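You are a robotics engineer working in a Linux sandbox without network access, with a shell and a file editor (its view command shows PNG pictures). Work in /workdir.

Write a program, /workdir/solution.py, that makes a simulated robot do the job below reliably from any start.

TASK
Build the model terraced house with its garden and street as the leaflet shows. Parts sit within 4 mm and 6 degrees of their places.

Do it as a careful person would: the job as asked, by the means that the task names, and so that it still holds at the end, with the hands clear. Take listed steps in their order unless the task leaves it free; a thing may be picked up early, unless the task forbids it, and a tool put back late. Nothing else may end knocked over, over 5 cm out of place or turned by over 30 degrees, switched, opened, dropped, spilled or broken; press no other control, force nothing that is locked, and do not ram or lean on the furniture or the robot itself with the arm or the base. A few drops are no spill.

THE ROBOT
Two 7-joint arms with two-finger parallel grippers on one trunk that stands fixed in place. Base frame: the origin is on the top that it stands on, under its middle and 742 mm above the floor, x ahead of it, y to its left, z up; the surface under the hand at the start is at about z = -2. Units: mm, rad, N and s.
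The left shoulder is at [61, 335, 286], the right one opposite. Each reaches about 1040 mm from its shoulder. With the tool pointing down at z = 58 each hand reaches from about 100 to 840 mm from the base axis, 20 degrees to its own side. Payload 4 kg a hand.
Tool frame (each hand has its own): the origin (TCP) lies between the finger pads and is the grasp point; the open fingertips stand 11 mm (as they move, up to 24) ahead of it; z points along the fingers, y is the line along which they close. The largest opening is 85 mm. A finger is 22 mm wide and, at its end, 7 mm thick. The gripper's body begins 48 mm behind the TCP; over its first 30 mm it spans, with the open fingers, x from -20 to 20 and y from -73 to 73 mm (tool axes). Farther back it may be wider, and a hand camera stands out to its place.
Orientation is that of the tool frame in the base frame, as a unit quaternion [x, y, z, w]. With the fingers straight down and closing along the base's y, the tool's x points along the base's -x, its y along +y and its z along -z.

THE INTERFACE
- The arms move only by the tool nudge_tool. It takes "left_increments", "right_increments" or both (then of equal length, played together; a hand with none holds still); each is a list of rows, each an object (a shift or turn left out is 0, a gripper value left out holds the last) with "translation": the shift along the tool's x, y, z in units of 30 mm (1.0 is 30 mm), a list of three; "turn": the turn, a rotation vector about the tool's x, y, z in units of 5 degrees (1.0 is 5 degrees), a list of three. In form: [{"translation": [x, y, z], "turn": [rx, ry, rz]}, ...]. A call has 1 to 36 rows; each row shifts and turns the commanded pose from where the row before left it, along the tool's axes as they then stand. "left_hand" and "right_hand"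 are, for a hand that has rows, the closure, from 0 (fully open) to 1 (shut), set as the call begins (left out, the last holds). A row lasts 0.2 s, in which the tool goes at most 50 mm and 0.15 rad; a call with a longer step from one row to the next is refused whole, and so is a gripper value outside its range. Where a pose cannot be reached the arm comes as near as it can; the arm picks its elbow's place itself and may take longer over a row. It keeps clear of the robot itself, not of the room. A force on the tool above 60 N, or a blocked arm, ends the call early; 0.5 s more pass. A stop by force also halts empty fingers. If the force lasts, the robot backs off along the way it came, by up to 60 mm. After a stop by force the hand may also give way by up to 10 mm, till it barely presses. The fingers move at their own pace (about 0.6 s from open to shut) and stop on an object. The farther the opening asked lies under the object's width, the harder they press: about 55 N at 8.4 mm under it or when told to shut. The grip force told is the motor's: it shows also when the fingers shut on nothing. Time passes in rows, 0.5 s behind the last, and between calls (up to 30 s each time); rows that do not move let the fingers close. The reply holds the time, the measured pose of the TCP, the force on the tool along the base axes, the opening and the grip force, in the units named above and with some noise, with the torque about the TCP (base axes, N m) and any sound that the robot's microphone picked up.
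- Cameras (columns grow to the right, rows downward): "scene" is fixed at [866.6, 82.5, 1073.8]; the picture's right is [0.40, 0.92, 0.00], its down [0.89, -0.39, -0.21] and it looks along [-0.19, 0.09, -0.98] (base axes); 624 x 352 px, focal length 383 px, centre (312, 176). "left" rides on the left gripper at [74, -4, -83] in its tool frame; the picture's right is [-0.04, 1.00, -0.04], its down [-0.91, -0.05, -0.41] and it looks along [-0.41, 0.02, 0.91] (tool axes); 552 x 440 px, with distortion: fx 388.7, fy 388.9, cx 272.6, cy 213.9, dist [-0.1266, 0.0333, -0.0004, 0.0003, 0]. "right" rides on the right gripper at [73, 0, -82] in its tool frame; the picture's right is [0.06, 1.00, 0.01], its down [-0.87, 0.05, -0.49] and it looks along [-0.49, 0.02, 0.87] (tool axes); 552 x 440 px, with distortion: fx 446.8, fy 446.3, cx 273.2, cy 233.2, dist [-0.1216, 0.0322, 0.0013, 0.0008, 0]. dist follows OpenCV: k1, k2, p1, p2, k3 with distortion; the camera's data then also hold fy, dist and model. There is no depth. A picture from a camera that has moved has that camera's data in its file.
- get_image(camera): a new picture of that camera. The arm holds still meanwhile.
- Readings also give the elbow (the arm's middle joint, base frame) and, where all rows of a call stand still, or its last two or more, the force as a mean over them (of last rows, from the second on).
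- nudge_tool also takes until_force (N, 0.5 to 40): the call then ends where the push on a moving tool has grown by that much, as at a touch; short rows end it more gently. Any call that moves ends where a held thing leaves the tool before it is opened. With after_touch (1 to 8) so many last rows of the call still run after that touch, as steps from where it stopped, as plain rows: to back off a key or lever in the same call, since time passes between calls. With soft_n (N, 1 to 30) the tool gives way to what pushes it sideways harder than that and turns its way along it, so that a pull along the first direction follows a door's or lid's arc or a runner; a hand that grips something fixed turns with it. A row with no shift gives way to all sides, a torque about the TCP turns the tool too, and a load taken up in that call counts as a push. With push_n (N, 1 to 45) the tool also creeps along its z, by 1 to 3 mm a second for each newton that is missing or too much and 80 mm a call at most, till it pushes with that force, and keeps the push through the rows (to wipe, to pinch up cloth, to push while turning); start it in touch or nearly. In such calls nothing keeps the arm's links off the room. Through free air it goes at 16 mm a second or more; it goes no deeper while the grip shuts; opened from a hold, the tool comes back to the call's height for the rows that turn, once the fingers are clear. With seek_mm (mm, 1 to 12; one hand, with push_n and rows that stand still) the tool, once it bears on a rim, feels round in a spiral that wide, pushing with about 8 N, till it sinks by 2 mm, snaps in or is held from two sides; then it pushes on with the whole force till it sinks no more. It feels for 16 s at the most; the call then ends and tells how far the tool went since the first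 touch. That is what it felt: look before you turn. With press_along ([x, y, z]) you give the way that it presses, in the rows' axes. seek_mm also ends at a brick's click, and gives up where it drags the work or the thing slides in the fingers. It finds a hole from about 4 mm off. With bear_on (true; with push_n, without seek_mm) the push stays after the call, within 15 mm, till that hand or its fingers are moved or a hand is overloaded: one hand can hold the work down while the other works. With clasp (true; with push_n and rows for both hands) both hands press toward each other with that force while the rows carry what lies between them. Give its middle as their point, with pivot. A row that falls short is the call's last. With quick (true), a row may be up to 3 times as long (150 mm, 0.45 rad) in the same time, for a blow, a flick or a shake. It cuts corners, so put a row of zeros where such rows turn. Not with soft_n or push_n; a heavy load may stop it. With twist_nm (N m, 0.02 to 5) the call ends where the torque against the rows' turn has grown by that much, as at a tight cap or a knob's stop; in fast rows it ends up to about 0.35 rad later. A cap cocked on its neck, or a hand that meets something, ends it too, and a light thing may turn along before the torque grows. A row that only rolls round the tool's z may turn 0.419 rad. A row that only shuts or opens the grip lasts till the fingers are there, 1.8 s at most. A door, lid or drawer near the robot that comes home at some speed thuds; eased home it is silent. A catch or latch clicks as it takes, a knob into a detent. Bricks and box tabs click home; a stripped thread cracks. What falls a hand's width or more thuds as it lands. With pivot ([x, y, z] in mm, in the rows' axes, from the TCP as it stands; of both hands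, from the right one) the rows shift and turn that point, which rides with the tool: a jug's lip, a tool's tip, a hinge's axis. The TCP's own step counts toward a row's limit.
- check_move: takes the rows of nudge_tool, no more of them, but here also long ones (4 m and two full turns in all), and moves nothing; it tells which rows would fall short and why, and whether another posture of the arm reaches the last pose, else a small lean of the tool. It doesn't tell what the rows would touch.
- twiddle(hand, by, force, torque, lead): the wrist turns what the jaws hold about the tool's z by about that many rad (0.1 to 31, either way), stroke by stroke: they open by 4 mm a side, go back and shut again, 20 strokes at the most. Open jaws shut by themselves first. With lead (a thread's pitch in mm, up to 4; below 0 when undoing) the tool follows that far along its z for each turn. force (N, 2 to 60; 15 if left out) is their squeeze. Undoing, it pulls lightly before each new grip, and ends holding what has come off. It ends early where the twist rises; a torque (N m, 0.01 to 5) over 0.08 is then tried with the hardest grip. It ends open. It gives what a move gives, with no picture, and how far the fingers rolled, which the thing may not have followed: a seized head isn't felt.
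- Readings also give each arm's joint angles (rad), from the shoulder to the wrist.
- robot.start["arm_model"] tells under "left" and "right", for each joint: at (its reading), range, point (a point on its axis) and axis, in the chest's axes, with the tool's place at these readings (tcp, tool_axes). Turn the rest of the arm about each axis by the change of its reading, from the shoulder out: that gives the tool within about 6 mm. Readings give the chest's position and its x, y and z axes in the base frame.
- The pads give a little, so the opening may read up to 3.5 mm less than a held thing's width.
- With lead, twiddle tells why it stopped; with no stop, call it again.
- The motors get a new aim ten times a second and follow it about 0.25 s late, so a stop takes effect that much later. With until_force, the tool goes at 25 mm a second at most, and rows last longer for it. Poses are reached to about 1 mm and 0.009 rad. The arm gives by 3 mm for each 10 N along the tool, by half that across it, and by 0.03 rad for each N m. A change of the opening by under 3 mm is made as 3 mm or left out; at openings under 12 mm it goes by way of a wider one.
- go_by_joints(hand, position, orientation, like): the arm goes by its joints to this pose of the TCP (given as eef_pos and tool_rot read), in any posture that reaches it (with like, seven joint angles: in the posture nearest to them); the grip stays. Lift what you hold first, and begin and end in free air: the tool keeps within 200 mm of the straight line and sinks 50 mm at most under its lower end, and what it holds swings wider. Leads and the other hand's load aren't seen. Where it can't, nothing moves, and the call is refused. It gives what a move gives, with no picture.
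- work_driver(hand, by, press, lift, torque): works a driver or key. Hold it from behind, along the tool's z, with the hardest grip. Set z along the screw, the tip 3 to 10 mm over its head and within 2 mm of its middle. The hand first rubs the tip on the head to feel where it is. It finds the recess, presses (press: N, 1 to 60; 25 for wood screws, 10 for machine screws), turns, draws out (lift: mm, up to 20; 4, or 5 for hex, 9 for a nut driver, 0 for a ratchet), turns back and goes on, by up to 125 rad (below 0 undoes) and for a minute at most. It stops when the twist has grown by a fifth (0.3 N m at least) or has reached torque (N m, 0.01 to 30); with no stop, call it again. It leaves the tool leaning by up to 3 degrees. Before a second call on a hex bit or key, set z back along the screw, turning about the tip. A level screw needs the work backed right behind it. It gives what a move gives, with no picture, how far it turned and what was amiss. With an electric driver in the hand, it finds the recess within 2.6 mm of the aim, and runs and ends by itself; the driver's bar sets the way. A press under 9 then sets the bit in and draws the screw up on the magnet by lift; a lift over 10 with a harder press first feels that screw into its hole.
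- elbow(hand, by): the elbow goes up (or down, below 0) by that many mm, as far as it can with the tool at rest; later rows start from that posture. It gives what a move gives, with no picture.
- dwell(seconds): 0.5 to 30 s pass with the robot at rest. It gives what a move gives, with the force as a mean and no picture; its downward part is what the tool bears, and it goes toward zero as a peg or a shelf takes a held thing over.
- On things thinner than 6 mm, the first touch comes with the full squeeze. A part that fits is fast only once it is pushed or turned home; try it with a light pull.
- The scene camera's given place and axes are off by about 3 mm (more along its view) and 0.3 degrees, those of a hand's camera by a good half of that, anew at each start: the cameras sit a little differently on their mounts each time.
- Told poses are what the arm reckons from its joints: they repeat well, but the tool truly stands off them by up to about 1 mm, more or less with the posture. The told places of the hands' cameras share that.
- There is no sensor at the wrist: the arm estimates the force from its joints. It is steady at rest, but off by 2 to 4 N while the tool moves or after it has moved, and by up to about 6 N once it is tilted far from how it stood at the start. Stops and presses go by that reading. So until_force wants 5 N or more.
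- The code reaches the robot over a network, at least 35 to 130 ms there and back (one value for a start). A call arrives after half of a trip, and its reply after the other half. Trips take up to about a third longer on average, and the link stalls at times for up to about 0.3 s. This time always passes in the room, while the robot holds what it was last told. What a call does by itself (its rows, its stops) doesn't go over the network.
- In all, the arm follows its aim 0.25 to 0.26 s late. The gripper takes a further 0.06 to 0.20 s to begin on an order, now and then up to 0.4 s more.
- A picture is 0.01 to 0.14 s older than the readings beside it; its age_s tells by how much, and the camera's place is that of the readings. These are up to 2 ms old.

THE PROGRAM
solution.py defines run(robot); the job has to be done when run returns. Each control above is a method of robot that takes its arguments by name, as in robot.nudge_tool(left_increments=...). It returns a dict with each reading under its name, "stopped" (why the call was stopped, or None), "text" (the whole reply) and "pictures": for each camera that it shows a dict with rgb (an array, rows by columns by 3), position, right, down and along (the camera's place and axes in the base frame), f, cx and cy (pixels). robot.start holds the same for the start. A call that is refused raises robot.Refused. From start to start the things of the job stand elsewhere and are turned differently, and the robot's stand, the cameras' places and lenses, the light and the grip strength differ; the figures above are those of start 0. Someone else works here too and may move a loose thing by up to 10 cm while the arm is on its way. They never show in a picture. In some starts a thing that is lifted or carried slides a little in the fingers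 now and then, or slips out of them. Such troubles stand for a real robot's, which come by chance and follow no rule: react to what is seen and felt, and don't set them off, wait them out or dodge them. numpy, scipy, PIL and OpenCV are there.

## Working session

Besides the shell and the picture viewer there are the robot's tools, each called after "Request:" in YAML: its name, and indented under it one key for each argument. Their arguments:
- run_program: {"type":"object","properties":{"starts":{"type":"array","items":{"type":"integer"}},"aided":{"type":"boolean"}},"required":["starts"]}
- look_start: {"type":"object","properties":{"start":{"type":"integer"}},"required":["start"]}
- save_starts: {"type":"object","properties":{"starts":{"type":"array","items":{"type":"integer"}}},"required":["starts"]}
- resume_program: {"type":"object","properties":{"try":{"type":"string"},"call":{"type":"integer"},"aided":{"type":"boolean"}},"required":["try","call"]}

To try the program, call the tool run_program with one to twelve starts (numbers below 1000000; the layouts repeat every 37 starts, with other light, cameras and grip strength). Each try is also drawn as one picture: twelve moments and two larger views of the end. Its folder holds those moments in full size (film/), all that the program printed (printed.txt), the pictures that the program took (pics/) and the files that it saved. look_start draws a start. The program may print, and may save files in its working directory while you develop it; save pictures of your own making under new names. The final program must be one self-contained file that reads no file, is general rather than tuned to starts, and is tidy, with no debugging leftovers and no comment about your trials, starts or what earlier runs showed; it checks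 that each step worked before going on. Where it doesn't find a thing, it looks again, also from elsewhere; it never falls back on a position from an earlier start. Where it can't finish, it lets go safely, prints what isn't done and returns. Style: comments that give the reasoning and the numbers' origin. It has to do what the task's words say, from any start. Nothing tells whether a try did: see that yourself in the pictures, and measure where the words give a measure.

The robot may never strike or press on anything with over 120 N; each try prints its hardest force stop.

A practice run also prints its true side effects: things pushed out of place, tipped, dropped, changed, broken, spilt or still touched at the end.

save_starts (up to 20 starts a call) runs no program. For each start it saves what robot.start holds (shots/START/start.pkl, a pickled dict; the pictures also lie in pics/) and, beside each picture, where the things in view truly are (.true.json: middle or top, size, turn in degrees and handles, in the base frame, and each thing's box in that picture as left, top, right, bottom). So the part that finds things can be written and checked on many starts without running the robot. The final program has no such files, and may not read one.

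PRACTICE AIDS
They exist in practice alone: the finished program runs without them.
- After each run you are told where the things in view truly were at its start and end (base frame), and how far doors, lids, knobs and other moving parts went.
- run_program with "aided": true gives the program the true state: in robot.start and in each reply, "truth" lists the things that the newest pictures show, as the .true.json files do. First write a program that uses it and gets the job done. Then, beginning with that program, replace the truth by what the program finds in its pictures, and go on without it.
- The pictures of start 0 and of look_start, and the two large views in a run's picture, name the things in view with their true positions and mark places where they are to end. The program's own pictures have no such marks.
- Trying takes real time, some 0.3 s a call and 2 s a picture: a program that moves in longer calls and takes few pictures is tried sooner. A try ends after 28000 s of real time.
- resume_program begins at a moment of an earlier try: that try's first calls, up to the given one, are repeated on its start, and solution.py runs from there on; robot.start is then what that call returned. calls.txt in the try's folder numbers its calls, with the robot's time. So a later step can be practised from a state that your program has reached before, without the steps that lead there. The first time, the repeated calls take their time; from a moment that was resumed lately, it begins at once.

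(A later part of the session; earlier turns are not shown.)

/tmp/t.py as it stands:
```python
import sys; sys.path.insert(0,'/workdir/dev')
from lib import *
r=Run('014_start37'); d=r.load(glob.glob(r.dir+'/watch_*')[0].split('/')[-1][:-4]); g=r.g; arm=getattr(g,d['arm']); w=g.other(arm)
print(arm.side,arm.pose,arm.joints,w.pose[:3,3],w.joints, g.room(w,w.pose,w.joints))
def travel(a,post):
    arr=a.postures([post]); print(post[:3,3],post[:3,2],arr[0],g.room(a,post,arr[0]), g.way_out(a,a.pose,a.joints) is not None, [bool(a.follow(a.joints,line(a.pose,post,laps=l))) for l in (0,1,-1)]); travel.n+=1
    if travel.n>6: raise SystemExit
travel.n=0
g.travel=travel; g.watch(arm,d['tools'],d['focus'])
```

```bash
cd /workdir && cat src/07_grips.py src/08_handling.py
```

```text
# ---------------------------------------------------------------------------------------------
# Choosing grips
# ---------------------------------------------------------------------------------------------

def wall_pinches(half):
    return [(Y, box(half, 2, (0, WALL_HEIGHT))), (Z, box(half, 2, (0, WALL_HEIGHT)))]


# Where a part can be pinched: the line along which the fingers close, and the block between them.
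PINCHES = {
    **{name: wall_pinches(66.4) for name in LONG_WALLS},
    "plain wall": wall_pinches(46.4),
    "roof": [(Y, box(18, 3, (49.5, 62.5)))],
    "bay window": [(X, box(24, (0, 12), (0, 46))), (Y, box(15, 12, (0, 46)))],
    "bay roof": [(X, box(26, (0, 5), (0, 11))), (Y, box(17, (-14, 12), (0, 11)))],
    "path": [(axis, box(13, 21, (0, 10))) for axis in (X, Y)],
    "stack": [(axis, box(11, 20, (0, 24))) for axis in (X, Y)],
    "railing": [(axis, box(34, 6, (0, 12.7))) for axis in (X, Y)],
    "pot": [(Y, box(3, 7.3, (0, 19)))],
    "pillar box": [(Y, box(3, 10.2, (24, 40)))],
    "tree": [(Y, box(4, 14.7, (31, 49)))],
    "lamp": [(Y, box(4, 7.3, (0, 13))), (Y, box(2.5, 2.8, (20, 60))), (Y, box(2, 8.3, (66, 80)))],
}


def deepest(tool, low, high):
    """For each axis, how far along the tool's z the fingertips may go to stay a millimetre within a box."""
    along = tool[:3, 2]
    room = np.where(along > 0, high - tool[:3, 3], tool[:3, 3] - low) - 1.1 - PAD_HALF_WIDTH * np.abs(tool[:3, 0])
    return np.where(np.abs(along) > 0.4, room / np.maximum(np.abs(along), 0.4), np.inf)


@lru_cache(maxsize=None)
def grips(name, scale):
    """All grips on a part: the tool's poses in the part's frame, the openings and how poor each is."""
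    found, shape = [], model(name, scale)
    shares = np.array([0.15, 0.3] if name in ROUND else [0.15, 0.3, 0.5, 0.7, 0.85, 0.95])
    for axis, block in PINCHES[name]:
        low, high = block.min(0) * scale, block.max(0) * scale
        width, counts = (high - low) @ axis, np.where(axis, 1, np.ceil(high - low)).astype(int)
        face = low + (high - low) * (np.indices(counts).reshape(3, -1).T + 0.5) / counts    # a point a square mm
        for angle, share in itertools.product(np.arange(0, 360, 5) * DEG, np.r_[0, shares, -shares]):
            along = rotate(pose(turn=angle * axis), Y if axis[2] else -Z)
            axes = frame((low + high) / 2, np.cross(axis, along), axis, along)
            across, _, deep = apply(inv(axes), face).T
            aside = (across.max() + PAD_HALF_WIDTH - 3) * share
            axes, under = axes @ pose(aside * X), np.abs(across - aside) < PAD_HALF_WIDTH
            first, last = deep[under].min() - 0.5, deep[under].max() + 0.5
            # The tips stop short of the face that the part would rest on; leaning, of either such face.
            floor, either = deepest(axes, low, high)[np.abs(along).argmax()], deepest(axes, shape.low, shape.high).min()
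            for tip in {*np.minimum(floor, first + np.array([20, 15, 11])), *np.minimum((last, either), first + 20)}:
                touched = face[under & (deep < tip)]
                if len(touched) >= min(len(face) / 4, 50):
                    lever = length((touched.mean(0) - shape.middle)[:2])
                    poor = 60 / len(touched) + (lever / 30) ** 2 + abs(aside) / 200 + 0.12 * (tip > floor - 1)
                    tool = axes @ pose((tip - fingertip(width)) * Z)
                    found += [(tool @ pose(turn=roll * Z), width, poor) for roll in (0, np.pi)[:1 + (name in ONE_WAY)]]
    return tuple(np.array(column) for column in zip(*found))


def symmetries(name):
    return poses(np.zeros(3), np.outer(np.arange(0, 2 * np.pi - 0.01, period(name) or 20 * DEG), Z))


def backed(tool, distance):
    return tool @ pose(-distance * Z)


class Stance(NamedTuple):
    """One way to hold a part: the tool's pose, the part's pose in it, and the opening for the approach."""
    cost: float
    tool: np.ndarray = None
    hold: np.ndarray = None
    width: float = 0.0
    opening: float = 0.0


class Access:
    """The ways in which a hand can come to a part at one pose, hold it and lift it by `rise`."""

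    def __init__(self, part, scale, others, rise):
        self.part, self.rise = part, rise
        self.others = [other for other in others if length(other.middle - part.middle) < other.shape.radius + 450]
        self.grips, self.widths, self.poorness = grips(part.name, scale)
        self.tools = part.pose @ symmetries(part.name) @ self.grips[:, None]
        self.rough, self.crowding = lru_cache(None)(self.rough), lru_cache(None)(self.crowding)

    def shun(self, tools):
        """Makes grips the poorer, the more their attitude is like that of these."""
        for tool in tools:
            unlike = ((self.grips - tool)[:, :3, :3] ** 2).sum((1, 2))
            self.poorness = self.poorness + 0.5 * np.exp(-unlike / 0.05)

    def rough(self, arm):
        """For each grip and each way round, the cost of leaning, stretching and reaching to the other arm's side."""
        lean = np.arccos(np.clip(-self.tools[..., 2, 2], -1, 1)) / DEG
        stretch = np.maximum(arm.stretch(backed(self.tools, 30)), arm.stretch(raised(self.tools, self.rise)))
        across = np.maximum(-self.tools[..., 1, 3] * np.sign(arm.shoulder[1]), 0)
        # The tips stay above what the part rests on, unless it is in the air. On a round part they close level.
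        slopes, widths = np.abs(self.tools[..., 2, :3]), self.widths[:, None]
        tips = (self.tools[..., 2, 3] - PAD_HALF_WIDTH * slopes[..., 0] - (widths / 2 + 7) * slopes[..., 1]
                - fingertip(widths) * slopes[..., 2])
        above = (tips > self.part.corners[:, 2].min()) & (slopes[..., 1] < (0.2 if self.part.name in ROUND else 1))
        return np.where((lean < 62) & (stretch < -3) & (above | (self.rise == 0)),
                        (lean / 50) ** 2 + (np.maximum(stretch + 40, 0) / 60) ** 2 + (across / 300) ** 4, np.inf)

    def crowding(self, grip, way):
        """The cost of what crowds the hand as it comes and goes, and the opening to come with."""
        tool, width, best = self.tools[grip, way], self.widths[grip], (np.inf, 0.0)
        shut = Thing("hand", hand_shape(round(width + 1)), tool)
        if shut.gap(self.others, 1) < 0.7 or shut.gap([self.part], 0) < -0.3:
            return best
        lifted = 7.0
        for height in np.linspace(5, self.rise, int(self.rise / 12) + 1) if self.rise else ():
            lifted = shut.at(raised(tool, height)).gap(self.others, lifted)
        for spare in (16, 8) if lifted > 1.5 else ():
            opening, gap = min(width + spare, WIDEST), lifted
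            for distance in (5, 15, 30, 45):
                gap = Thing("hand", hand_shape(round(opening)), backed(tool, distance)).gap(self.others, gap)
            if gap > 1.5:
                best = min(best, (((7 - gap) / 4) ** 2 + (16 - spare) / 50, opening))
        return (best[0] + self.hidden(tool), best[1]) if best[1] else best

    def hidden(self, tool):
        """The share of the part that other things hide from the hand's camera."""
        spots = apply(self.part.pose, self.part.shape.spots[:40])
        alone, among = (in_sight(apply(tool, CAMERA), spots, self.part, others).sum() for others in ([], self.others))
        return 1 - among / max(alone, 1)

    def stance(self, arm, grip, limit=np.inf):
        """The best way round for this arm and grip, if it costs under the limit."""
        best, rough = Stance(limit), self.rough(arm)[grip]
        for way in np.argsort(rough):
            if rough[way] >= best.cost - 0.03:
                break
            crowding, opening = self.crowding(grip, way)
            if rough[way] + crowding < best.cost:
                tool = self.tools[grip, way]
                cost = rough[way] + crowding + arm.strain([raised(tool, self.rise), tool], self.others)
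                if cost < best.cost:
                    best = Stance(cost, tool, inv(self.grips[grip]), self.widths[grip], opening)
        return best if best.cost < limit else Stance(np.inf)


class Plan(NamedTuple):
    cost: float
    arm: Arm
    stances: list


def best_grip(arms, *accesses, least=np.inf):
    """The arm, and its stances with one grip, that serve all these accesses best; or None."""
    poorness, best = accesses[0].poorness, None
    bounds = np.array([poorness + sum(access.rough(arm).min(1) for access in accesses) for arm in arms])
    for tried, (side, grip) in enumerate(zip(*np.unravel_index(np.argsort(bounds, axis=None), bounds.shape))):
        if bounds[side, grip] >= least - min(0.1 + 0.01 * tried, 0.4):    # good enough
            break
        cost, stances = poorness[grip], []
        for access in accesses:
            stances.append(access.stance(arms[side], grip, least - cost))
            cost += stances[-1].cost
            if cost >= least:
                break
        else:
            best, least = Plan(cost, arms[side], stances), cost
    return best


# ---------------------------------------------------------------------------------------------
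# Picking parts up and putting them down
# ---------------------------------------------------------------------------------------------

class Handler(Table):
    """Gets a part into a hand, however it lies, with a grip that will do for its place."""

    LIFT = 30.0                                          # mm straight up, which clears the mat's fittings

    def access(self, part, where, rise, also=()):
        return Access(part.at(where), self.scale, [*self.obstacles(part), *also], rise)

    def sight(self, arm, part, stance, standoff, play):
        """Brings the open hand close to a part, and makes sure of the part's pose from there, within the play.
        Returns the tool's pose for the grip."""
        self.set_width(arm, min(stance.opening + 25, WIDEST))      # wider at first, to see past the fingers
        self.go(arm, backed(stance.tool, standoff))
        self.move(arm, [arm.pose])
        view, others, expected = self.picture(arm), self.obstacles(part), stance.tool @ stance.hold
        seen = part.at(expected)
        play.members = [seen]
        search(seen, [view], others, play, (BROAD, SOFT, SOFT), 80)
        fit([seen], [view], [play], others, (4, 3, 2))
        match = likelihood(seen, [view], others) / usual_match(part.name)
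        log("  hover", view.n, round(match, 2), seen.middle - part.at(expected).middle, turn_between(expected, seen.pose) / DEG)
        snap(self, [view], [part], seen.pose)  # DEV
        if match < 0.45 or not near(seen.pose, expected, 3.5 * play.spread[0], 6):
            raise Mishap(f"the {part.name} is not where it was")
        part.pose = seen.pose
        self.set_width(arm, stance.opening)
        return seen.pose @ inv(stance.hold)

    def grip(self, arm, part, stance, tool):
        """Brings the fingers gently round a part, and shuts them on it."""
        way_in = line(arm.pose, backed(tool, 25), 5) + line(backed(tool, 25), tool, 4)
        self.move(arm, way_in + [tool], until_force=8)
        if near(arm.pose, tool, 2.5, 2):
            tips = apply(tool, box(PAD_HALF_WIDTH, stance.width / 2, [fingertip(stance.width)] * 2))
            clear = (tips - self.on_ground(tips))[:, 2].min()
            if clear < 2:
                # A flat part leaves no height to spare, so the ground is felt for. The tips swing down as they shut.
                swing = (fingertip(stance.width) - fingertip(arm.width)) * -tool[2, 2]
                if self.move(arm, line(arm.pose, raised(arm.pose, -clear - swing - 4), 1.3), until_force=6):
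                    log("  ground", round(arm.pose[2, 3] - (tool[2, 3] - clear - swing), 2))
                    tool = raised(tool, arm.pose[2, 3] + swing + 0.5 - tool[2, 3])
                self.move(arm, [raised(arm.pose, tool[2, 3] - arm.pose[2, 3] + extra) for extra in (2.5, 1.3, 0, 0)])
            self.set_width(arm, 0)
            log("  shut", arm.width, round(stance.width, 1), (arm.pose - tool)[:3, 3])
            # The opening may read up to 3.5 mm less than the width held.
            if max(stance.width - 3.5, 1.5) < arm.width < stance.width + 2:
                arm.load, arm.source, arm.grip, arm.hold = part, part.pose, stance.hold, stance.hold
                return
            self.set_width(arm, stance.opening)
        self.move(arm, line(arm.pose, backed(arm.pose, 45), 10))
        raise Mishap(f"the fingers did not get a proper hold of the {part.name}")

    def take(self, arm, part, stance):
        """Grips a part that stands or lies free, and lifts it clear of the ground."""
        inside = fingertip(stance.opening) - apply(stance.hold, part.shape.corners)[:, 2].min()
        tool = self.sight(arm, part, stance, min(inside, 45) + 20, Play([], pose(part.middle), (1.3, 1.3, 0), (0, 0, 1)))
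        self.grip(arm, part, stance, tool)
        unstuck = raised(arm.pose, 6)
        self.move(arm, line(arm.pose, unstuck, 2) + line(unstuck, raised(arm.pose, self.LIFT), 6))

    def let_go(self, arm, opening):
        """Opens the fingers and draws them off the part."""
        part = arm.unload()
        self.set_width(arm, opening)
        self.move(arm, line(arm.pose, backed(arm.pose, 45), 10))
        return part

    def lower(self, arm, target):
        """Lowers the load straight down till it bears: slowly at first, and again where it is due to.
        Returns how far above the target it then is."""
        start, goal = arm.pose, target @ inv(arm.hold)
        drop = start[2, 3] - goal[2, 3]
        depths = [0.0]
        while depths[-1] < drop + 4:
            depths.append(depths[-1] + (3.5 if 7 < depths[-1] < drop - 12 else 1.2))
        before = arm.force  # DEV
        for first in range(1, len(depths), 12):          # each call steers back onto the line
            stretch = [raised(start, -depth) for depth in depths[first:first + 12]]
            # A touch just as a call ends shows only in the height.
            if self.move(arm, stretch, until_force=6) or arm.pose[2, 3] > stretch[-1][2, 3] + 1.5:
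                break
        log("  lower", round(drop, 1), "left", round(arm.pose[2, 3] - goal[2, 3], 1), arm.force - before, (arm.pose - start)[:2, 3])
        return arm.pose[2, 3] - goal[2, 3]

    def stages(self, part, attitude):
        """Poses for a part in this attitude, at various headings, on free spots of the mat within easy reach."""
        span = 2 * np.pi if attitude[2, 2] < 0.9 else period(part.name) or 0.1
        ways = poses(np.zeros(3), np.outer(np.arange(0, span, np.pi / 4), Z)) @ spun(part.shape, attitude, 0, 1)
        ways = sorted(pose(-self.plot.pose[:3, 3]) @ self.plot.pose @ ways, key=lambda way: round(way[0, 2], 1))
        spots = apply(self.mat.pose, lattice(*(self.mat.shape.high[:2] - 45), 20))
        taken = np.vstack([apply(other.pose, other.shape.cage[::3]) for other in self.obstacles(part)])
        taken = taken[taken[:, 2] > self.mat.pose[2, 3] + 3, :2]
        room = np.array([length(taken - spot[:2]).min() for spot in spots]) - length(part.at(ways[0]).corners[:, :2]).max()
        stretch = np.min([length(spots - arm.shoulder) for arm in self.arms], axis=0)
        cost = stretch / 4 + length(spots - self.plot.middle) / 8 - np.minimum(room, 50)
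        cost[(room < 15) | (self.past_rim(spots, self.plot) < 0)] = np.inf
        for _ in range(5):
            spot = spots[cost.argmin()]
            if np.isfinite(cost.min()):
                yield from (stage for stage in pose(spot) @ ways if self.free(part.at(stage), part))
            cost[length(spots - spot) < 60] = np.inf

    def put_aside(self, arm):
        """Stands the load on a free spot or, failing that, puts it back where it was."""
        opening = min(arm.width + 10, WIDEST)
        for spot in [stage @ way for stage in self.stages(arm.load, np.eye(4)) for way in symmetries(arm.load.name)] + [arm.source]:
            tool = spot @ inv(arm.hold)
            if arm.hand(raised(tool, 3), opening).gap(self.obstacles(), 1) >= 1 and self.travel(arm, raised(tool, 20)):
                self.lower(arm, spot)
                self.let_go(arm, opening)
                return
        raise Mishap(f"there is no room to put the {arm.load.name} down")

    def empty_hands(self):
        """Puts down whatever is held, and takes the arms to rest."""
        for arm in self.arms:
            self.clear_away()
            if arm.load:
                self.put_aside(arm)
        self.clear_away()

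    def restage(self, part, placing, least):
        """Sets a part on a free spot, so turned that one grip takes it from there to its place. A fallen part is
        left lying if that will do, since it might fall again. Says whether there is such a spot."""
        picking = self.access(part, part.pose, self.LIFT)
        lying = list(self.stages(part, pose(-part.pose[:3, 3]) @ part.pose))[:3] if part.pose[2, 2] < 0.9 else []
        # Failing all else, a fallen part is at least laid with its top toward the arms, for another move from there.
        for stage, last_move in [(stage, True) for stage in (*lying, *self.stages(part, np.eye(4)))] + [
                (stage, False) for stage in lying]:
            staging = self.access(part, stage, self.LIFT)
            plan = best_grip(self.arms, picking, staging)
            if plan and (not last_move or best_grip(self.arms, placing, staging, least=least)):
                _, arm, (up, down) = plan
                log(" restage", stage[:3, 3], stage[:3, 2], arm.side)
                self.take(arm, part, up)
                self.go(arm, raised(down.tool, 20))
                self.lower(arm, down.tool @ down.hold)
                self.let_go(arm, down.opening).pose = stage
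                return True
        return False

    def hand_over(self, part, placing):
        """Picks a lying part up with one hand, and passes it to the other. Returns that arm and its stance at
        the place, or None where the part has no room for two hands."""
        picking, options = self.access(part, part.pose, self.LIFT), []
        for (taker, giver), aside in itertools.product((self.arms, self.arms[::-1]), (0, -9, 9)):
            # They meet high between the arms, with the part's top toward the taker and its upper side toward the giver.
            toward = [np.sign(arm.shoulder[1]) * Y + Z for arm in (taker, giver)]
            turn = Rotation.align_vectors(toward, [Z, part.pose[2, :3] + 0.01 * Y], [1, 0.001])[0].as_rotvec()
            meeting = pose((520, 0, 300), turn) @ pose(-part.shape.middle)
            kept_free = Shape([(box(19, 25, (0, 150)) + part.shape.middle + aside * X, "black")])
            giving = best_grip([giver], picking, self.access(part, meeting, 0, [Thing("hand", kept_free, meeting)]))
            if giving:
                hand = giver.hand(giving.stances[1].tool, giving.stances[1].opening)
                # The two arms' reckonings differ by up to 4 mm.
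                either = [hand.at(pose(error * meeting[:3, 0]) @ hand.pose) for error in (-5, 5)]
                taking = best_grip([taker], placing, self.access(part, meeting, 0, either))
                options += [(giving, taking)] * bool(taking)
        if not options:
            return None
        giving, taking = min(options, key=lambda plans: plans[0].cost + plans[1].cost)
        (_, giver, (up, give)), (_, taker, (down, take)) = giving, taking
        log(" handover", giver.side, round(giving.cost, 2), round(taking.cost, 2), inv(up.hold)[:3, 3], inv(take.hold)[:3, 3], take.tool[:3, 2])
        self.take(giver, part, up)
        self.park(taker)
        self.go(giver, give.tool)
        play = Play([], pose(part.at(take.tool @ take.hold).middle - take.tool[:3, 3]) @ take.tool, (2.5, 2.5, 1), 1)
        self.grip(taker, part, take, self.sight(taker, part, take, 70, play))
        self.let_go(giver, give.opening)
        self.move(taker, line(taker.pose, backed(taker.pose, 50), 15))
        self.park(giver)
        return taker, down
```

```bash
cd /workdir && cat src/09_build.py
```

```text
# ---------------------------------------------------------------------------------------------
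# The build
# ---------------------------------------------------------------------------------------------

class Place(NamedTuple):
    """Where a part goes on the plot or the roof, and the top of the grooves or pegs that take it."""
    name: str
    position: tuple
    entry: float
    host: str = "plot"
    heading: float = 0.0


def storey(height, front, back):
    return [*[Place("plain wall", (side * HALF_FRONT, HOUSE_Y, height), POST_TOP, heading=np.pi / 2) for side in (1, -1)],
            Place(front, (0, HOUSE_Y - HALF_SIDE, height), POST_TOP), Place(back, (0, HOUSE_Y + HALF_SIDE, height), POST_TOP)]


# The leaflet's steps 2 to 10. Of step 3 the path comes first, while there is room beside it.
LEAFLET = [
    *storey(0, "door wall", "yard wall"),
    Place("path", (*PATH, 0), SHORT_PEG),
    Place("bay window", (*BAY, 0), LONG_PEG),
    Place("bay roof", (*BAY, 46), LONG_PEG),
    *storey(WALL_HEIGHT, "window wall", "window wall"),
    Place("roof", (0, HOUSE_Y, POST_TOP - PLUG), POST_TOP),
    Place("stack", (CHIMNEY_X, 0, CHIMNEY_Z), CHIMNEY_PEG, "roof"),
    *[Place("pot", (CHIMNEY_X, side, CHIMNEY_Z + 24), CHIMNEY_PEG, "roof") for side in (-11, 11)],
    *[Place("railing", (*where, 0), SHORT_PEG) for where in RAILINGS],
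    Place("tree", (*TREE, 0), SHORT_PEG),
    Place("pillar box", (*PILLAR_BOX, 0), SHORT_PEG),
    Place("lamp", (*LAMP, 0), SHORT_PEG),
]


class Builder(Handler):
    """Fetches the parts and puts them in their places."""

    HOVER, POISE = 18.0, 3.0                             # mm over the pegs or grooves for the first and last look
    IN_PLACE = 0.45                                      # of the usual match; the house's shade lowers it to 0.7
    # Offsets (mm) to try in turn, in rounds with a new side view each. Grooves and holes take a part that is
    # 0.8 mm off. The first figure is along the camera's line of sight, where a measure is least sure.
    NUDGES = ([(0, 0), (0, 0), (1.3, 0), (-1.3, 0)],
              [(0, 0), (0, 1.1), (0, -1.1), (2.6, 0), (-2.6, 0)],
              [(0, 0), (1.3, 1.2), (-1.3, -1.2), (1.3, -1.2), (-1.3, 1.2), (0, 2.2), (0, -2.2)])

    def __init__(self, robot):
        super().__init__(robot)
        self.part = None                                 # the part being worked on
        self.tried_grips, self.tried_sights = [], []     # in this step; a new attempt prefers others

    def host(self, place):
        return next(thing for thing in self.things if thing.name == place.host)

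    def goal(self, place):
        return self.host(place).pose @ pose(np.array(place.position) * self.scale, place.heading * Z)

    def depth(self, place):
        """How far a part goes down its pegs or grooves."""
        return (place.entry - place.position[2]) * self.scale

    # --- Measuring a part against its place ---

    def watch(self, arm, tools, focus):
        """Brings the other hand's camera to where it sees the load and the focus points from the side, clear of
        this arm at all of these poses."""
        watcher, target, things = self.other(arm), focus.mean(0), self.obstacles()
        postures = arm.follow(arm.joints, tools) or [arm.joints] * len(tools)
        pieces = [piece for tool, joints in zip(tools, postures) for piece in arm.body(tool, joints)]
        part, own_sight, options = pieces[3], unit(target - (tools[0] @ arm.mount)[:3, 3]), []
        points, steps = apply(part.pose, part.shape.points[:120]), rotate(part.pose, part.shape.steps[:120])
        for bearing, rise in itertools.product(np.arange(0, 360, 15) * DEG, np.array([22, 32, 42, 55]) * DEG):
            out = np.cos(rise) * np.array([np.cos(bearing), np.sin(bearing), np.tan(rise)])
            seen = [in_sight(target + 300 * out, some, part, things + pieces[:3]) for some in (focus, points)]
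            # The hand's own camera cannot tell a shift along its line of sight: this one is to see edges that do.
            telling = seen[1] * (unit(np.cross(steps, out)) @ own_sight) ** 2
            poor = -1.5 * seen[0].mean() - 7 * np.sqrt(telling.mean())
            poor += sum(0.7 * (out @ sight > 0.95) for sight in self.tried_sights)
            for distance, roll in itertools.product((210, 260, 320, 390), (0, 1, -1)):
                # The camera hangs upside down, which keeps the wrist high.
                post = watcher.looking(target + distance * out, target, roll * np.cross(out, Z) - Z)
                if watcher.stretch(post) < -15:
                    low = max(self.CEILING - watcher.hand(post, WIDEST).corners[:, 2].min(), 0)
                    options.append((poor + distance / 250 + rise / 2 + 0.15 * abs(roll) + low / 80, out, post))
        for cost, out, post in sorted(options, key=lambda option: option[0]):
            hand = watcher.hand(post)
            if (hand.gap(things, 30) >= 30 and hand.gap(pieces, 50) >= 50 and watcher.strain([post], things) < 0.5
                    and all(piece.gap(pieces, 50) >= 50 for piece in watcher.body(post, watcher.postures([post])[0]))
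                    and self.travel(watcher, post)):
                log("  watch", round(cost, 2), (post @ watcher.mount)[:3, 3] - target)
                self.move(watcher, [watcher.pose])
                self.tried_sights.append(out)
                return
        dump(self, "watch", arm=arm.side, tools=tools, focus=focus)  # DEV
        raise Mishap(f"the other hand cannot get a view of the {part.name}")

    def carry_along(self, host, before):
        """Moves what is built on a host as the host has moved."""
        for part in [part for part, place in self.built.items() if place.host == host.name]:
            was, part.pose = part.pose, host.pose @ inv(before) @ part.pose
            self.carry_along(part, was)

    def align(self, view, host):
        """Shifts a view, by the few mm that the arms' reckonings differ, till it agrees on the host's pose."""
        seen, others = host.at(host.pose), [thing for thing in self.things if thing is not host]
        match = search(seen, [view], others, Play([], host.pose, 2.3, 0), CLOSING_IN, 100)
        view.pose = host.pose @ inv(seen.pose) @ view.pose
        view.hands[0].pose = view.pose @ inv(view.arm.mount)
        return match

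    def both_views(self, arm, host):
        """Views from this hand and the other. The host is put where this hand sees it."""
        own, side, before = self.picture(arm), self.picture(self.other(arm)), host.pose
        match = search(host, [own], self.things, Play([], pose(arm.pose[:3, 3]), (1.8, 1.8, 0), (0, 0, 0.4)), CLOSING_IN, 80)
        self.carry_along(host, before)
        if match + self.align(side, host) < BOARD_FOUND:
            raise Mishap(f"the {host.name} is not where it was")
        return own, side

    def look_at_house(self):
        """Returns views from all round above the plot, and finds the plot again if it has been moved."""
        plot, before = self.plot, self.plot.pose
        views = self.look_round(plot.middle, 200)
        match = search(plot, views, self.things, Play([], plot.pose, (2, 2, 0.4), (0, 0, 0.5)), CLOSING_IN)
        log("  house", views[0].n, round(match, 2), (plot.pose - before)[:3, 3])
        if match < BOARD_FOUND:
            moved = self.find_large("plot", views, before[:3, 3] + plot.shape.low * Z, (130, 130), 6)
            moved.pose = raised(squared(moved.pose), before[2, 3] - moved.pose[2, 3])
            if search(moved, views, [], Play([], moved.pose, (2, 2, 0), (0, 0, 0.5)), CLOSING_IN) > match:
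                plot.pose = moved.pose
        self.carry_along(plot, before)
        return views

    def measure(self, arm, host, focus):
        """Finds how the load sits in the fingers and where its place is. Both are taken from the same two
        pictures, so that the cameras' and the arms' own errors cancel."""
        part, spot, pinch = arm.load, pose(focus.mean(0)), backed(arm.pose, 8 - fingertip(arm.width))
        part.pose, gripped = arm.pose @ arm.hold, arm.pose @ arm.grip
        was, first = gripped, host.pose  # DEV
        views = own, side = self.both_views(arm, host)
        # Flat pads let a part slide and pivot between them; only a round one can also tilt toward either.
        wobble, guesses, before = 0.7 * (part.name in ROUND), [], host.pose
        # Mostly a part sits as it was gripped. It is taken to have slid, which is by up to 8 mm downward or
        # outward, only where that matches clearly better.
        for slide, spread, handicap in ((0 * Z, 0.7, 1.0), (-4.5 * Z, 1.6, 0.88), (4.5 * arm.pose[:3, 2], 1.6, 0.88)):
            guess = part.at(pose(slide) @ gripped)
            play = Play([part], pinch, (spread, 0.25, spread), (wobble, spread, wobble))
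            search(guess, views, self.obstacles(), play, CLOSING_IN, 100)
            guesses.append((handicap * sum(likelihood(guess, [view], self.obstacles()) for view in views), guess, play))
        _, guess, play = max(guesses, key=lambda guess: guess[0])
        part.pose = guess.pose
        # The models' sizes are good to a quarter of a millimetre, which is too coarse to tell distances by.
        fit([part, host], views, [play, Play([part], part.pose, 0, 0, 0.25 / part.shape.radius),
                                  Play([host], spot, (1.5, 1.5, 0.4), (0, 0, 0.5)),
                                  Play([own], pinch, 0.2, 0.03), Play([side], spot, 1.0, 0.1)],
            self.things, (3, 2, 2, 1.5, 1.5), focus)
        part.pose = squared(part.pose)
        log("  measure", own.n, "part", (part.pose - was)[:3, 3], turn_between(was, part.pose) / DEG, "host", (host.pose - first)[:3, 3], round(turn_between(first, host.pose)[2] / DEG, 2), "side", apply(side.pose @ inv(side.arm.pose @ side.arm.mount), spot[:3, 3]) - spot[:3, 3], "g", np.array([g[0] for g in guesses]), "m", np.array([likelihood(t, [v], self.things) for t in (part, host) for v in views]))
        arm.hold = inv(arm.pose) @ part.pose
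        self.carry_along(host, before)
        snap(self, views, [part, host])  # DEV

    def confirm(self, place, part, views):
        """Books a part as built if the views show it in its place, and says whether they do."""
        trial = part.at(self.goal(place))
        search(trial, views, self.obstacles(part), Play([], pose(trial.middle), 0.8, 0.3), (SOFT, SOFT, SHARP), 60)
        log("  in place", part.name, views[0].n, round(self.judge(trial, views, part), 2), (trial.pose - self.goal(place))[:3, 3])
        snap(self, views, [part], trial.pose)  # DEV
        self.built.pop(part, None)
        if self.judge(trial, views, part) > self.IN_PLACE:
            self.built[part], part.pose = place, self.goal(place)
        return part in self.built

    # --- One step of the leaflet ---

    def seat(self, arm, place, stance, nudges):
        """Carries the load to its place, lines it up, and lowers it; where it bears too early, it tries again
        with each of the nudges to the side. Says whether the part went home."""
        part, host, depth = arm.load, self.host(place), self.depth(place)
        way_round = min(symmetries(part.name),
                        key=lambda way: length(turn_between(self.goal(place) @ way, stance.tool @ stance.hold)))

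        def target(height=0.0):
            return raised(self.goal(place) @ way_round, height)

        def tool(height):
            return target(height) @ inv(arm.hold)

        foot = part.shape.corners[part.shape.corners[:, 2] < 0.1]
        focus = np.vstack([apply(target(depth + gap), foot[::1 + len(foot) // 8]) for gap in (0.5, 4)])
        self.go(arm, tool(depth + self.HOVER))
        self.watch(arm, [tool(depth + 4), tool(depth + self.HOVER), tool(0)], focus)
        self.measure(arm, host, focus)
        ahead = unit((focus.mean(0) - apply(arm.pose, CAMERA)) * (1, 1, 0))
        for forward, aside in nudges:
            for _ in range(3):                           # till two measurings in a row agree
                poised = tool(depth + self.POISE)
                self.move(arm, line(arm.pose, poised, 5) + [poised], until_force=8)
                self.measure(arm, host, focus)
                if near(poised @ arm.hold, target(depth + self.POISE), 1.2, 1 + 40 / part.shape.radius):
                    break
            self.settle(arm, pose(forward * ahead + aside * np.cross(Z, ahead)) @ tool(depth + self.POISE))
            log("  off", (arm.pose @ arm.hold - target(depth + self.POISE))[:3, 3], turn_between(target(), arm.pose @ arm.hold) / DEG)
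            short, before = self.lower(arm, target()), depth - 2
            while 3 < short < before - 2:                # it has gone in, and merely rubs
                short, before = self.lower(arm, target()), short
            if -3.5 < short < min(4.5, depth / 2):
                return True
            self.move(arm, line(arm.pose, raised(arm.pose, depth + 8 - short), 5))
        return False

    def fetch(self, place):
        """Picks up the handiest part for a place. Returns the arm and its stance at the place."""
        for _ in range(5):
            parts = [part for part in self.loose() if part.name == place.name]
            if not parts:
                self.find_anywhere()
                raise Mishap(f"no {place.name} is to be found")
            placing = self.access(parts[0], self.goal(place), self.depth(place) + self.HOVER)
            placing.shun(self.tried_grips)
            ideal = best_grip(self.arms, placing)
            if not ideal:
                raise Unfinished(f"no hand gets at the place of the {place.name}")
            plans = {part: best_grip(self.arms, placing, self.access(part, part.pose, self.LIFT), least=ideal.cost + 3.5)
                     for part in parts}
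            self.part = part = min(parts, key=lambda part: plans[part].cost if plans[part] else np.inf)
            if not self.review(plans[part].arm if plans[part] else self.nearer_arm(part.middle), part):
                self.clear_away()
            elif plans[part]:
                _, arm, (down, up) = plans[part]
                log(" plan", arm.side, part.middle, "w", round(up.width), "tip", apply(inv(up.hold), fingertip(up.width) * Z), "cost", round(up.cost, 2), round(down.cost, 2), "z", down.tool[:3, 2])
                self.tried_grips.append(inv(up.hold))
                self.take(arm, part, up)
                return arm, down
            else:
                passed = place.name.endswith("wall") and self.hand_over(part, placing)
                if passed:
                    return passed
                if not self.restage(part, placing, ideal.cost + 3):
                    raise Mishap(f"no hand can bring the {place.name} to its place")
                self.clear_away()
        raise Mishap(f"the {place.name} does not stay put")

    def attempt(self, place):
        """Fetches a part, seats it, lets it go and makes sure that it stays."""
        arm, stance = self.fetch(place)
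        if not any(self.seat(arm, place, stance, nudges) for nudges in self.NUDGES):
            raise Mishap(f"the {place.name} does not go in")
        self.let_go(arm, stance.opening)
        if not self.confirm(place, self.part, self.both_views(arm, self.host(place))):
            raise Mishap(f"the {place.name} is not to be seen in its place")
        self.clear_away()

    def recover(self, place):
        """Takes stock after a mishap: finds again the plot, the part that it befell and whatever that has upset."""
        if self.part in self.loose():                    # it is not in mid-air, wherever it left the fingers
            self.part.pose = raised(self.part.pose, (self.on_ground(self.part.corners) - self.part.corners)[:, 2].max())
        self.clear_away()
        views = self.look_at_house()
        if self.part in self.loose() and self.past_rim(self.part.middle, self.plot) < 0:
            self.confirm(place, self.part, views)
        self.empty_hands()
        if self.part in self.loose():
            self.review(self.nearer_arm(self.part.middle), self.part, lost=True)
            self.clear_away()

    def step(self, place, strayed=None):
        """Puts a part in its place, beginning afresh after each mishap. `strayed` is one that was there before."""
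        self.part, self.tried_grips, self.tried_sights, trouble = strayed, [], [], None
        for _ in range(8):
            try:
                if trouble or strayed:
                    self.recover(place)
                log("==", place.name)
                dump(self, "step")  # DEV
                if self.part not in self.built:
                    self.attempt(place)
                return
            except (Mishap, self.robot.Refused) as mishap:
                log("MISHAP", mishap)
                trouble = mishap
        raise Unfinished(trouble)

    def inspect(self):
        """Looks the house over, and puts back what has come off its pegs."""
        views = self.look_at_house()
        for part, place in list(self.built.items()):
            if max(self.share_shown(part, view) for view in views) > 0.6 and not self.confirm(place, part, views):
                self.step(place, part)

    def build(self):
        try:
            self.survey()
            for place in LEAFLET:
                if place in self.built.values(): continue  # DEV
                self.step(place)
            self.inspect()
        except (Unfinished, self.robot.Refused) as trouble:
            left = ", ".join(place.name for place in LEAFLET if place not in self.built.values())
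            print(f"Not finished: {trouble}. Not in place: {left}.")
            with contextlib.suppress(Mishap, self.robot.Refused):
                self.empty_hands()
        else:
            print("The house is built.")


def run(robot):
    Builder(robot).build()
```

```bash
cd /workdir && cat src/05_arms.py dev/trace.py dev/topple.py tmp/t.py
```

```text
# ---------------------------------------------------------------------------------------------
# The arms
# ---------------------------------------------------------------------------------------------

class Mishap(Exception):
    """A step has gone wrong; it can be tried again after a fresh look."""


def line(start, end, step=40.0, laps=0):
    """Poses, a row apart, along a straight line. The tool's z swings the shortest way while the
    tool rolls about it, with `laps` full turns added."""
    axis = np.cross(start[:3, 2], end[:3, 2])
    swing = unit(axis) * np.arctan2(length(axis), start[:3, 2] @ end[:3, 2])
    roll = turn_between(pose(turn=swing) @ start, end) @ end[:3, 2] + 2 * np.pi * laps
    shift = end[:3, 3] - start[:3, 3]
    count = int(np.ceil(max(length(shift) / step, np.hypot(length(swing), roll) / 0.14, 1)))
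    shares = np.arange(1, count + 1)[:, None] / count
    path = poses(np.zeros(3), shares * swing) @ start @ poses(np.zeros(3), shares * roll * Z)
    path[:, :3, 3] = start[:3, 3] + shares * shift
    return list(path)


def pointing(position, z_axis, x_hint):
    """The pose with this z axis whose x axis is nearest to the hint."""
    y_axis = unit(np.cross(z_axis, x_hint))
    return frame(position, np.cross(y_axis, unit(z_axis)), y_axis, unit(z_axis))


class Arm:
    """One arm: its readings, its kinematics, its camera and what it holds."""

    def __init__(self, side, start):
        self.side, told = side, start["arm_model"][side]
        chest = frame(start["chest position"], *start["chest axes"])
        self.zero, self.limits = np.array(told["at"]), np.array(told["range"]).T
        self.points, self.axes = apply(chest, told["point"]), unit(rotate(chest, told["axis"]))
        self.tool = squared(chest @ frame(told["tcp"], *told["tool_axes"]))
        self.shoulder, self.wrist = self.points[1], apply(inv(self.tool), self.points[5])
        bones = length(np.diff(self.points[[1, 3, 5]], axis=0))
        self.span = bones.sum() - 12                     # the elbow stays bent by some 20 degrees
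        self.links = [Shape([(turned([(52, -45), (52, bone + 45)], sides=8), "white")], pitch=50) for bone in bones]
        # At rest the elbow is up, the wrist in the middle of its range, the hand high on its own side.
        self.rest = np.array([0.3 * np.sign(self.shoulder[1] * self.axes[0, 2]), 0.3, 0, 1.42, 0, 1.42, 0])
        self.home = self.forward(self.rest)[0]
        self.mount = inv(self.tool) @ View(start["pictures"][side]).pose
        self.aside = 560.0                               # how far out to the side its joints may go
        self.load = self.source = None                   # the part held, and the pose it was taken from
        self.grip = self.hold = None                     # its pose in the tool frame: as planned, as measured
        self.read(start)

    def read(self, reply):
        turn = Rotation.from_quat(reply[self.side + "_tool_rot"]).as_rotvec()
        self.pose = pose(reply[self.side + "_eef_pos"], turn)
        self.joints = np.array(reply[self.side + "_joint angles"])
        self.width, self.force = reply[self.side + "_width"], np.array(reply[self.side + "_ft_force"])

    def forward(self, joints):
        """The tool's pose, a point on each joint's axis, and those axes."""
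        turns = poses(np.zeros(3), self.axes * (joints - self.zero)[:, None])
        turns[:, :3, 3] = self.points - (turns[:, :3, :3] @ self.points[..., None])[..., 0]
        chain = np.array(list(itertools.accumulate(turns, np.matmul)))
        points, axes = (chain[:, :3, :3] @ np.dstack([self.points, self.axes])).transpose(2, 0, 1)
        return chain[-1] @ self.tool, points + chain[:, :3, 3], axes

    def stretch(self, tools):
        """By how much the wrist would lie beyond the arm's span; negative within it."""
        return length(tools[..., :3, :3] @ self.wrist + tools[..., :3, 3] - self.shoulder) - self.span

    def follow(self, joints, path):
        """The joint angles along a path, or None where the arm cannot follow it. Like the robot, this
        changes the angles as little as it can."""
        if self.stretch(np.array(path)).max() > 2:
            return None
        postures = []
        for target in path:
            for _ in range(8):
                tool, points, axes = self.forward(joints)
                miss = np.r_[(target - tool)[:3, 3] / 1000, turn_between(tool, target)]
                rates = np.vstack([np.cross(axes, tool[:3, 3] - points).T / 1000, axes.T])
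                joints = joints + rates.T @ np.linalg.solve(rates @ rates.T + 1e-5 * np.eye(6), miss)
                if length(miss) < 0.01:
                    break
            spare = min((joints - self.limits[0]).min(), (self.limits[1] - joints).min())
            if length(miss) >= 0.01 or spare < 0.05 or np.abs(points[:, 1]).max() > self.aside:
                return None
            postures.append(joints)
        return postures

    def postures(self, tools):
        """The joint angles at these poses when the arm comes to them from rest, or None."""
        for laps in (0, 1, -1):
            path = [self.within_reach(tool) for tool in line(self.home, tools[0], laps=laps)[2::3]] + tools
            postures = self.follow(self.rest, path)
            if postures:
                return np.array(postures[-len(tools):])
        return None

    def strain(self, tools, things):
        """A cost for how near the joints are to their limits at these poses; infinite if the arm cannot
        get there or would touch a thing with its links."""
        postures = self.postures(tools)
        if postures is None or any(link.gap(things, 25) < 20 for link in self.body(tools[-1], postures[-1])[1:3]):
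            return np.inf
        return (max(0.4 - np.minimum(postures - self.limits[0], self.limits[1] - postures).min(), 0) / 0.3) ** 2

    def hand(self, tool=None, width=None):
        return Thing("hand", hand_shape(round(self.width if width is None else width)),
                     self.pose if tool is None else tool)

    def body(self, tool=None, joints=None):
        """The hand, the two long links and the load, now or at another pose."""
        hand = self.hand(tool)
        ends = self.forward(self.joints if joints is None else joints)[1][[1, 3, 5]]
        links = [Thing("link", link, pointing(a, b - a, Y)) for link, a, b in zip(self.links, ends, ends[1:])]
        return [hand, *links] + ([self.load.at(hand.pose @ self.hold)] if self.load else [])

    def unload(self):
        """Notes that the load is no longer held, and returns it."""
        part, self.load = self.load, None
        part.pose = self.pose @ self.hold
        return part

    def within_reach(self, tool):
        """The pose, drawn level toward the shoulder as far as the arm's span needs."""
        inward = pose(5 * unit((self.shoulder - tool[:3, 3]) * (1, 1, 0)))
        for _ in range(80):
            tool = inward @ tool if self.stretch(tool) > -5 else tool
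        return tool

    def trim_camera(self, view):
        """Corrects the camera's told place, which is off by up to 4 mm, by where it sees the pads."""
        # The told axes are a little off too. At rest the hand faces the other way than at the start, and
        # the mean of the two tellings is better than either.
        self.mount[:3, :3] = (pose(turn=turn_between(self.mount, inv(self.pose) @ view.told) / 2) @ self.mount)[:3, :3]
        pads, view.hands, view.pose = Thing("pads", pads_shape(self.width), self.pose), [], self.pose @ self.mount
        search(pads, [view], [], Play([], self.pose, 2, 0), (BROAD, BROAD, SOFT, SOFT, SHARP, SHARP), 300)
        fit([pads], [view], [Play([pads], self.pose, 2, 0)], reaches=(3, 2, 2, 1.5))
        self.mount = inv(pads.pose) @ view.pose

    def looking(self, eye, target, heading):
        """The tool pose that puts the camera at `eye`, with the target a little above the picture's
        middle (clear of the fingers) and the picture's top toward `heading`."""
        camera = pointing(eye, target - eye, np.cross(target - eye, heading)) @ pose(turn=-4 * DEG * X)
        return camera @ inv(self.mount)


class Rig:
    """Both arms, moving among the things that are known."""

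    ROOM = 14.0                                          # mm kept clear on the way
    CEILING = 115.0                                      # clears any loose part, wherever it may have been put

    def __init__(self, robot):
        self.robot, self.things = robot, []
        self.arms = self.left, self.right = Arm("left", robot.start), Arm("right", robot.start)

    def other(self, arm):
        return self.left if arm is self.right else self.right

    def obstacles(self, *but):
        return [thing for thing in self.things if thing not in (*but, self.left.load, self.right.load)]

    def note(self, reply):
        for arm in self.arms:
            arm.read(reply)
        return reply["stopped"]

    def picture(self, arm=None):
        """A new view from an arm's camera, or from the scene camera."""
        camera = arm.side if arm else "scene"
        view = View(self.robot.get_image(camera=camera)["pictures"][camera])
        if arm:
            view.arm, view.pose = arm, arm.pose @ arm.mount
            view.hands = [arm.hand(), *self.other(arm).body()[:3]]
        else:
            view.hands = [*self.left.body()[:3], *self.right.body()[:3]]
        return view

    def move(self, arm, path, **options):
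        """Takes the tool through the poses, a row each. Returns why it stopped early, or None."""
        steps = [inv(a) @ b for a, b in zip([arm.pose, *path], path)]
        rows = [{"translation": (step[:3, 3] / 30).tolist(),
                 "turn": (turn_between(np.eye(4), step) / (5 * DEG)).tolist()} for step in steps]
        for first in range(0, len(rows), 36):
            stopped = self.note(self.robot.nudge_tool(**{arm.side + "_increments": rows[first:first + 36]}, **options))
            if arm.load and (arm.width < 1.5 or "left the tool" in (stopped or "")):
                raise Mishap(f"the {arm.unload().name} has slipped out")
            if stopped:
                return stopped
        return None

    def settle(self, arm, goal):
        """Takes the tool to a pose nearby as exactly as it goes, which is to about half a millimetre. On each
        base axis the arm saves up steps of under 1 mm or half a degree, so it goes by a pose aside on all."""
        if not near(arm.pose, goal, 3, 2):
            self.move(arm, line(arm.pose, goal, 5) + [goal], until_force=8)
        for _ in range(4):
            turn = turn_between(arm.pose, goal)
            askew, off = np.abs(turn).max() > 0.3 * DEG, length((arm.pose - goal)[:3, 3] * (1, 1, 0.4)) > 0.55
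            if not (askew or off) or not near(arm.pose, goal, 3, 2):
                return
            end = about(goal, -turn * (not askew))
            aside = pose((2.3, 2.3, 2.3)) @ about(end, np.full(3, 1.1 * DEG * askew))
            self.move(arm, [aside, aside, end, end, end])

    def set_width(self, arm, width):
        self.move(arm, [arm.pose], **{arm.side + "_hand": float(np.clip(1 - width / WIDEST, 0, 1))})

    def room(self, arm, tool, joints):
        """The narrowest gap, up to ROOM, between an arm, with its load, and the things and the other arm."""
        things, partner, gap = self.obstacles(), self.other(arm).body(), self.ROOM
        for piece in arm.body(tool, joints):
            # The robot's own guard keeps the arms farther apart than they need be.
            gap = piece.gap(partner, piece.gap(things, gap) + 15) - 15
        return gap

    def way_out(self, arm, tool, joints, headroom):
        """The nearest pose with room all round, and overhead, that a straight line reaches without closing in
        on anything."""
        here = self.room(arm, tool, joints)
        ways = [Z, -tool[:3, 2], *unit(ring(1, 1, sides=8)[1:]), *unit(ring(1, 0.3, sides=8)[1:])]
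        for distance, way in itertools.product((0, 15, 30, 55, 90, 140, 200), ways):
            out = pose(distance * way) @ tool
            if (arm.stretch(out) < 0
                    and all(self.room(arm, raised(out, up), joints) >= self.ROOM for up in range(0, headroom + 1, 15))
                    and all(self.room(arm, step, joints) > min(here, 4) - 0.7 for step in line(tool, out, 7))):
                return out
        return None

    def route(self, arm, goal, headroom):
        """A clear path to a pose: slowly out of and into tight spots and, in between, straight or else up,
        across and down, as low as will do."""
        arrival = arm.postures([goal])
        if arrival is None or self.room(arm, goal, arrival[0]) < 1:
            return None
        first, last = self.way_out(arm, arm.pose, arm.joints, headroom), self.way_out(arm, goal, arrival[0], headroom)
        if first is None or last is None:
            return None
        ways, lowest = [[first, last]], max(first[2, 3], last[2, 3])
        for height, upright in itertools.product(np.arange(lowest, max(lowest + 60, 430), 50), (False, True)):
            ends = [pointing(end[:3, 3], -Z, end[:3, 0]) if upright else end for end in (first, last)]
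            ways.append([arm.within_reach(raised(end, height - end[2, 3])) for end in ends])

        def leg(start, end, step=40, laps=0):
            # The arm follows late and cuts corners, so the path rests for a row at each.
            return line(start, end, step, laps) + [end] if laps or not near(start, end, 0.1, 0.1) else []

        def clear(tool, joints):
            afield = min(length((tool - end)[:2, 3]) for end in (first, last)) > 60
            low = min(piece.corners[:, 2].min() for piece in arm.body(tool, joints)) < self.CEILING
            return not (afield and low) and self.room(arm, tool, joints) > self.ROOM - 2

        for (up, over), laps in itertools.product(ways, (0, 1, -1)):
            out, across = leg(arm.pose, first, 12), [first] + leg(first, up) + leg(up, over, laps=laps) + leg(over, last, 30)
            path = out + across + leg(last, goal, 10)
            postures = arm.follow(arm.joints, path)
            if postures:
                checks = [(tool, joints) for a, b, joints in zip(across, across[1:], postures[len(out) + 1:])
                          for tool in line(a, b, 14)]
                if all(clear(tool, joints) for tool, joints in checks[::4] + checks):
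                    return path
        return None

    def travel(self, arm, goal):
        """Takes the tool to a pose by a clear path. Says whether it got there."""
        path = self.route(arm, goal, 0) or self.route(arm, goal, 150)
        if not path:
            return False
        # Rows are steps from the pose as read, so errors add up: the last stretch starts from a new reading.
        far = max([0] + [i for i, tool in enumerate(path[:-1]) if tool is path[i - 1]])
        return not any(self.move(arm, part) for part in (path[:far + 1], path[far + 1:])) and near(arm.pose, goal, 4, 2)

    def straighten(self, arm):
        """Goes to the rest posture by the joints, out of whatever posture the arm is in."""
        self.note(self.robot.go_by_joints(hand=arm.side, position=arm.home[:3, 3].tolist(), like=arm.rest.tolist(),
                                          orientation=Rotation.from_matrix(arm.home[:3, :3]).as_quat().tolist()))

    def park(self, arm):
        """Takes an arm to rest. Its elbow wanders over many moves, and is put back here."""
        parked = near(arm.pose, arm.home, 10, 3) or self.travel(arm, arm.home)
        if parked and np.abs(arm.joints - arm.rest).max() > 0.3:
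            self.straighten(arm)
        if parked and not arm.load and arm.width < WIDEST - 3:
            self.set_width(arm, WIDEST)                  # out of the camera's way
        return parked

    def clear_away(self):
        """Takes both arms to rest. One that finds no clear way feels its way upward first."""
        for _ in range(6):
            stuck = [arm for arm in 2 * self.arms if not self.park(arm)]
            for arm in [arm for arm in self.arms if stuck.count(arm) == 2]:
                if arm.pose[2, 3] > 330:
                    self.straighten(arm)
                else:
                    self.move(arm, line(arm.pose, arm.within_reach(raised(arm.pose, 70)), 5), until_force=8)

    def go(self, arm, goal):
        """Takes the tool to a pose; where there is no way, first the other arm goes to rest, then this one."""
        if not (self.travel(arm, goal) or self.park(self.other(arm)) and self.travel(arm, goal)
                or self.park(arm) and self.travel(arm, goal)):
            dump(self, "route", arm=arm.side, goal=goal)  # DEV
            raise Mishap(f"there is no clear way for the {arm.side} arm")

    def look_down(self, arm, target, height):
        """A view of a point from above; the camera leans from the robot's side where it has to."""
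        outward = unit((target - arm.shoulder) * (1, 1, 0))
        for _ in range(2):
            for back, higher in itertools.product((0, 50, 100, 160, 230), (0, 60, 120)):
                eye = target + (height + higher) * Z - back * outward
                if self.travel(arm, arm.looking(eye, target, X + outward * back / 50)):
                    self.move(arm, [arm.pose])
                    return self.picture(arm)
            self.park(self.other(arm))
        return None

    def nearer_arm(self, point):
        return min(self.arms, key=lambda arm: length(arm.shoulder - point) + 1000 * bool(arm.load))

    def look_round(self, centre, radius):
        """Five views from above that together cover a circle."""
        arm, targets = self.nearer_arm(centre), centre + ring(radius * 0.55, 0, sides=5)[:-1]
        views = [self.look_down(arm, target, 260 + radius / 2) for target in targets]
        self.park(arm)
        return [view for view in views if view]

# ---- development only ----
import pickle as _pk, time as _tm, traceback as _tb
np.set_printoptions(precision=2,suppress=True,linewidth=200,legacy='1.25')
_T0=_tm.time(); _S={'n':0,'t':0,'c':0,'truth':None}
def log(*a):
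    with open('log.txt','a') as f: print(f"[{_S['c']} {_S['t']:.0f}s]",*a,file=f)
class _Spy:
    def __init__(s,r): s.r=r; s.start=r.start; s.Refused=r.Refused
    def __getattr__(s,n):
        def call(**k):
            r=getattr(s.r,n)(**k); _S['c']+=1; _S['t']=r.get('time_s',_S['t']); _S['truth']=r.get('truth',_S['truth']); _S['last']=r
            if n!='get_image':
                h=k.get('hand') or ('left' if 'left_increments' in k else 'right')
                with open('moves.txt','a') as f: print(_S['c'],_S['t'],n[:5],h[0],len(k.get(h+'_increments',[])),{a:b for a,b in k.items() if not isinstance(b,list)},r[h+'_eef_pos'],'F',r[h+'_ft_force'],'w',r[h+'_width'],r[h+'_grasp_force'],'q',np.array(r[h+'_joint angles']),r['stopped'] or '',[l for l in r['text'].split('\n') if 'sound' in l or 'heard' in l] or '',file=f)
            return r
        return call
_pic=Rig.picture
def _picture(self,arm=None):
    v=_pic(self,arm); r=_S['last']; v.n=_S['n']
    _pk.dump(dict(pictures=r['pictures'],truth=r.get('truth'),pose=v.pose,call=_S['c'],**state(self)),open(f"pic_{_S['n']:03d}.pkl",'wb')); _S['n']+=1
    return v
Rig.picture=_picture
def snap(g,views,things,at=None):
    _pk.dump(dict(views=[(v.n,v.pose) for v in views],things=[(t.name,at if at is not None and t is things[0] else t.pose) for t in g.things],drawn=[g.things.index(t) for t in things],scale=g.scale),open(f"snap_{views[0].n:03d}.pkl",'wb'))
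def state(g):
    return dict(things=[(t.name,t.pose) for t in g.things],scale=g.scale,built2=[(g.things.index(a),LEAFLET.index(b)) for a,b in g.built.items()],merits=[t.merit for t in g.things],aside=g.left.aside,missing=g.missing,
        arms={a.side:dict(pose=a.pose,width=a.width,joints=a.joints,hold=a.hold,grip=a.grip,mount=a.mount,load=a.load and g.things.index(a.load)) for a in g.arms})
def dump(g,tag,**k): _pk.dump(dict(**state(g),**k),open(f"{tag}_{_S['c']}.pkl",'wb'))
_run=run
def run(robot):
    _pk.dump(robot.start,open('start.pkl','wb')); _S['truth']=robot.start.get('truth')
    try: _run(_Spy(robot))
    except Exception: log(_tb.format_exc()); print(_tb.format_exc()[-90:])
    print(f"real {_tm.time()-_T0:.0f} cpu {_tm.process_time():.0f} sim {_S['t']:.0f} pics {_S['n']}")

# dev: topple some parts on purpose, to practise the recovery
_take=Handler.take; _done=set()
def _take2(self,arm,part,stance):
    k=len(self.built)
    if k in _done or k not in TOPPLE: return _take(self,arm,part,stance)
    _done.add(k); self.LIFT=8.0
    try: _take(self,arm,part,stance)
    finally: del self.LIFT
    P=arm.pose@arm.hold; rnd=np.random.default_rng(int(abs(P[0,3])*10))
    ax=P[:3,0] if 'wall' in part.name else arm.pose[:3,1]
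    ang={'pot':45,'pillar box':32,'tree':20,'lamp':20}.get(part.name,8)
    T=pose(P[:3,3]+(0 if 'wall' in part.name else 8)*Z,rnd.choice([-1,1])*ang*DEG*ax)@pose(-P[:3,3])@arm.pose
    self.move(arm,line(arm.pose,T,5)+[T],until_force=8); arm.unload(); self.set_width(arm,stance.opening)
    self.move(arm,line(arm.pose,raised(arm.pose,40),20)); log('TOPPLED')
    raise Mishap('toppled on purpose')
Handler.take=_take2
TOPPLE=(0,2,8,9,13,17,18,19)
```

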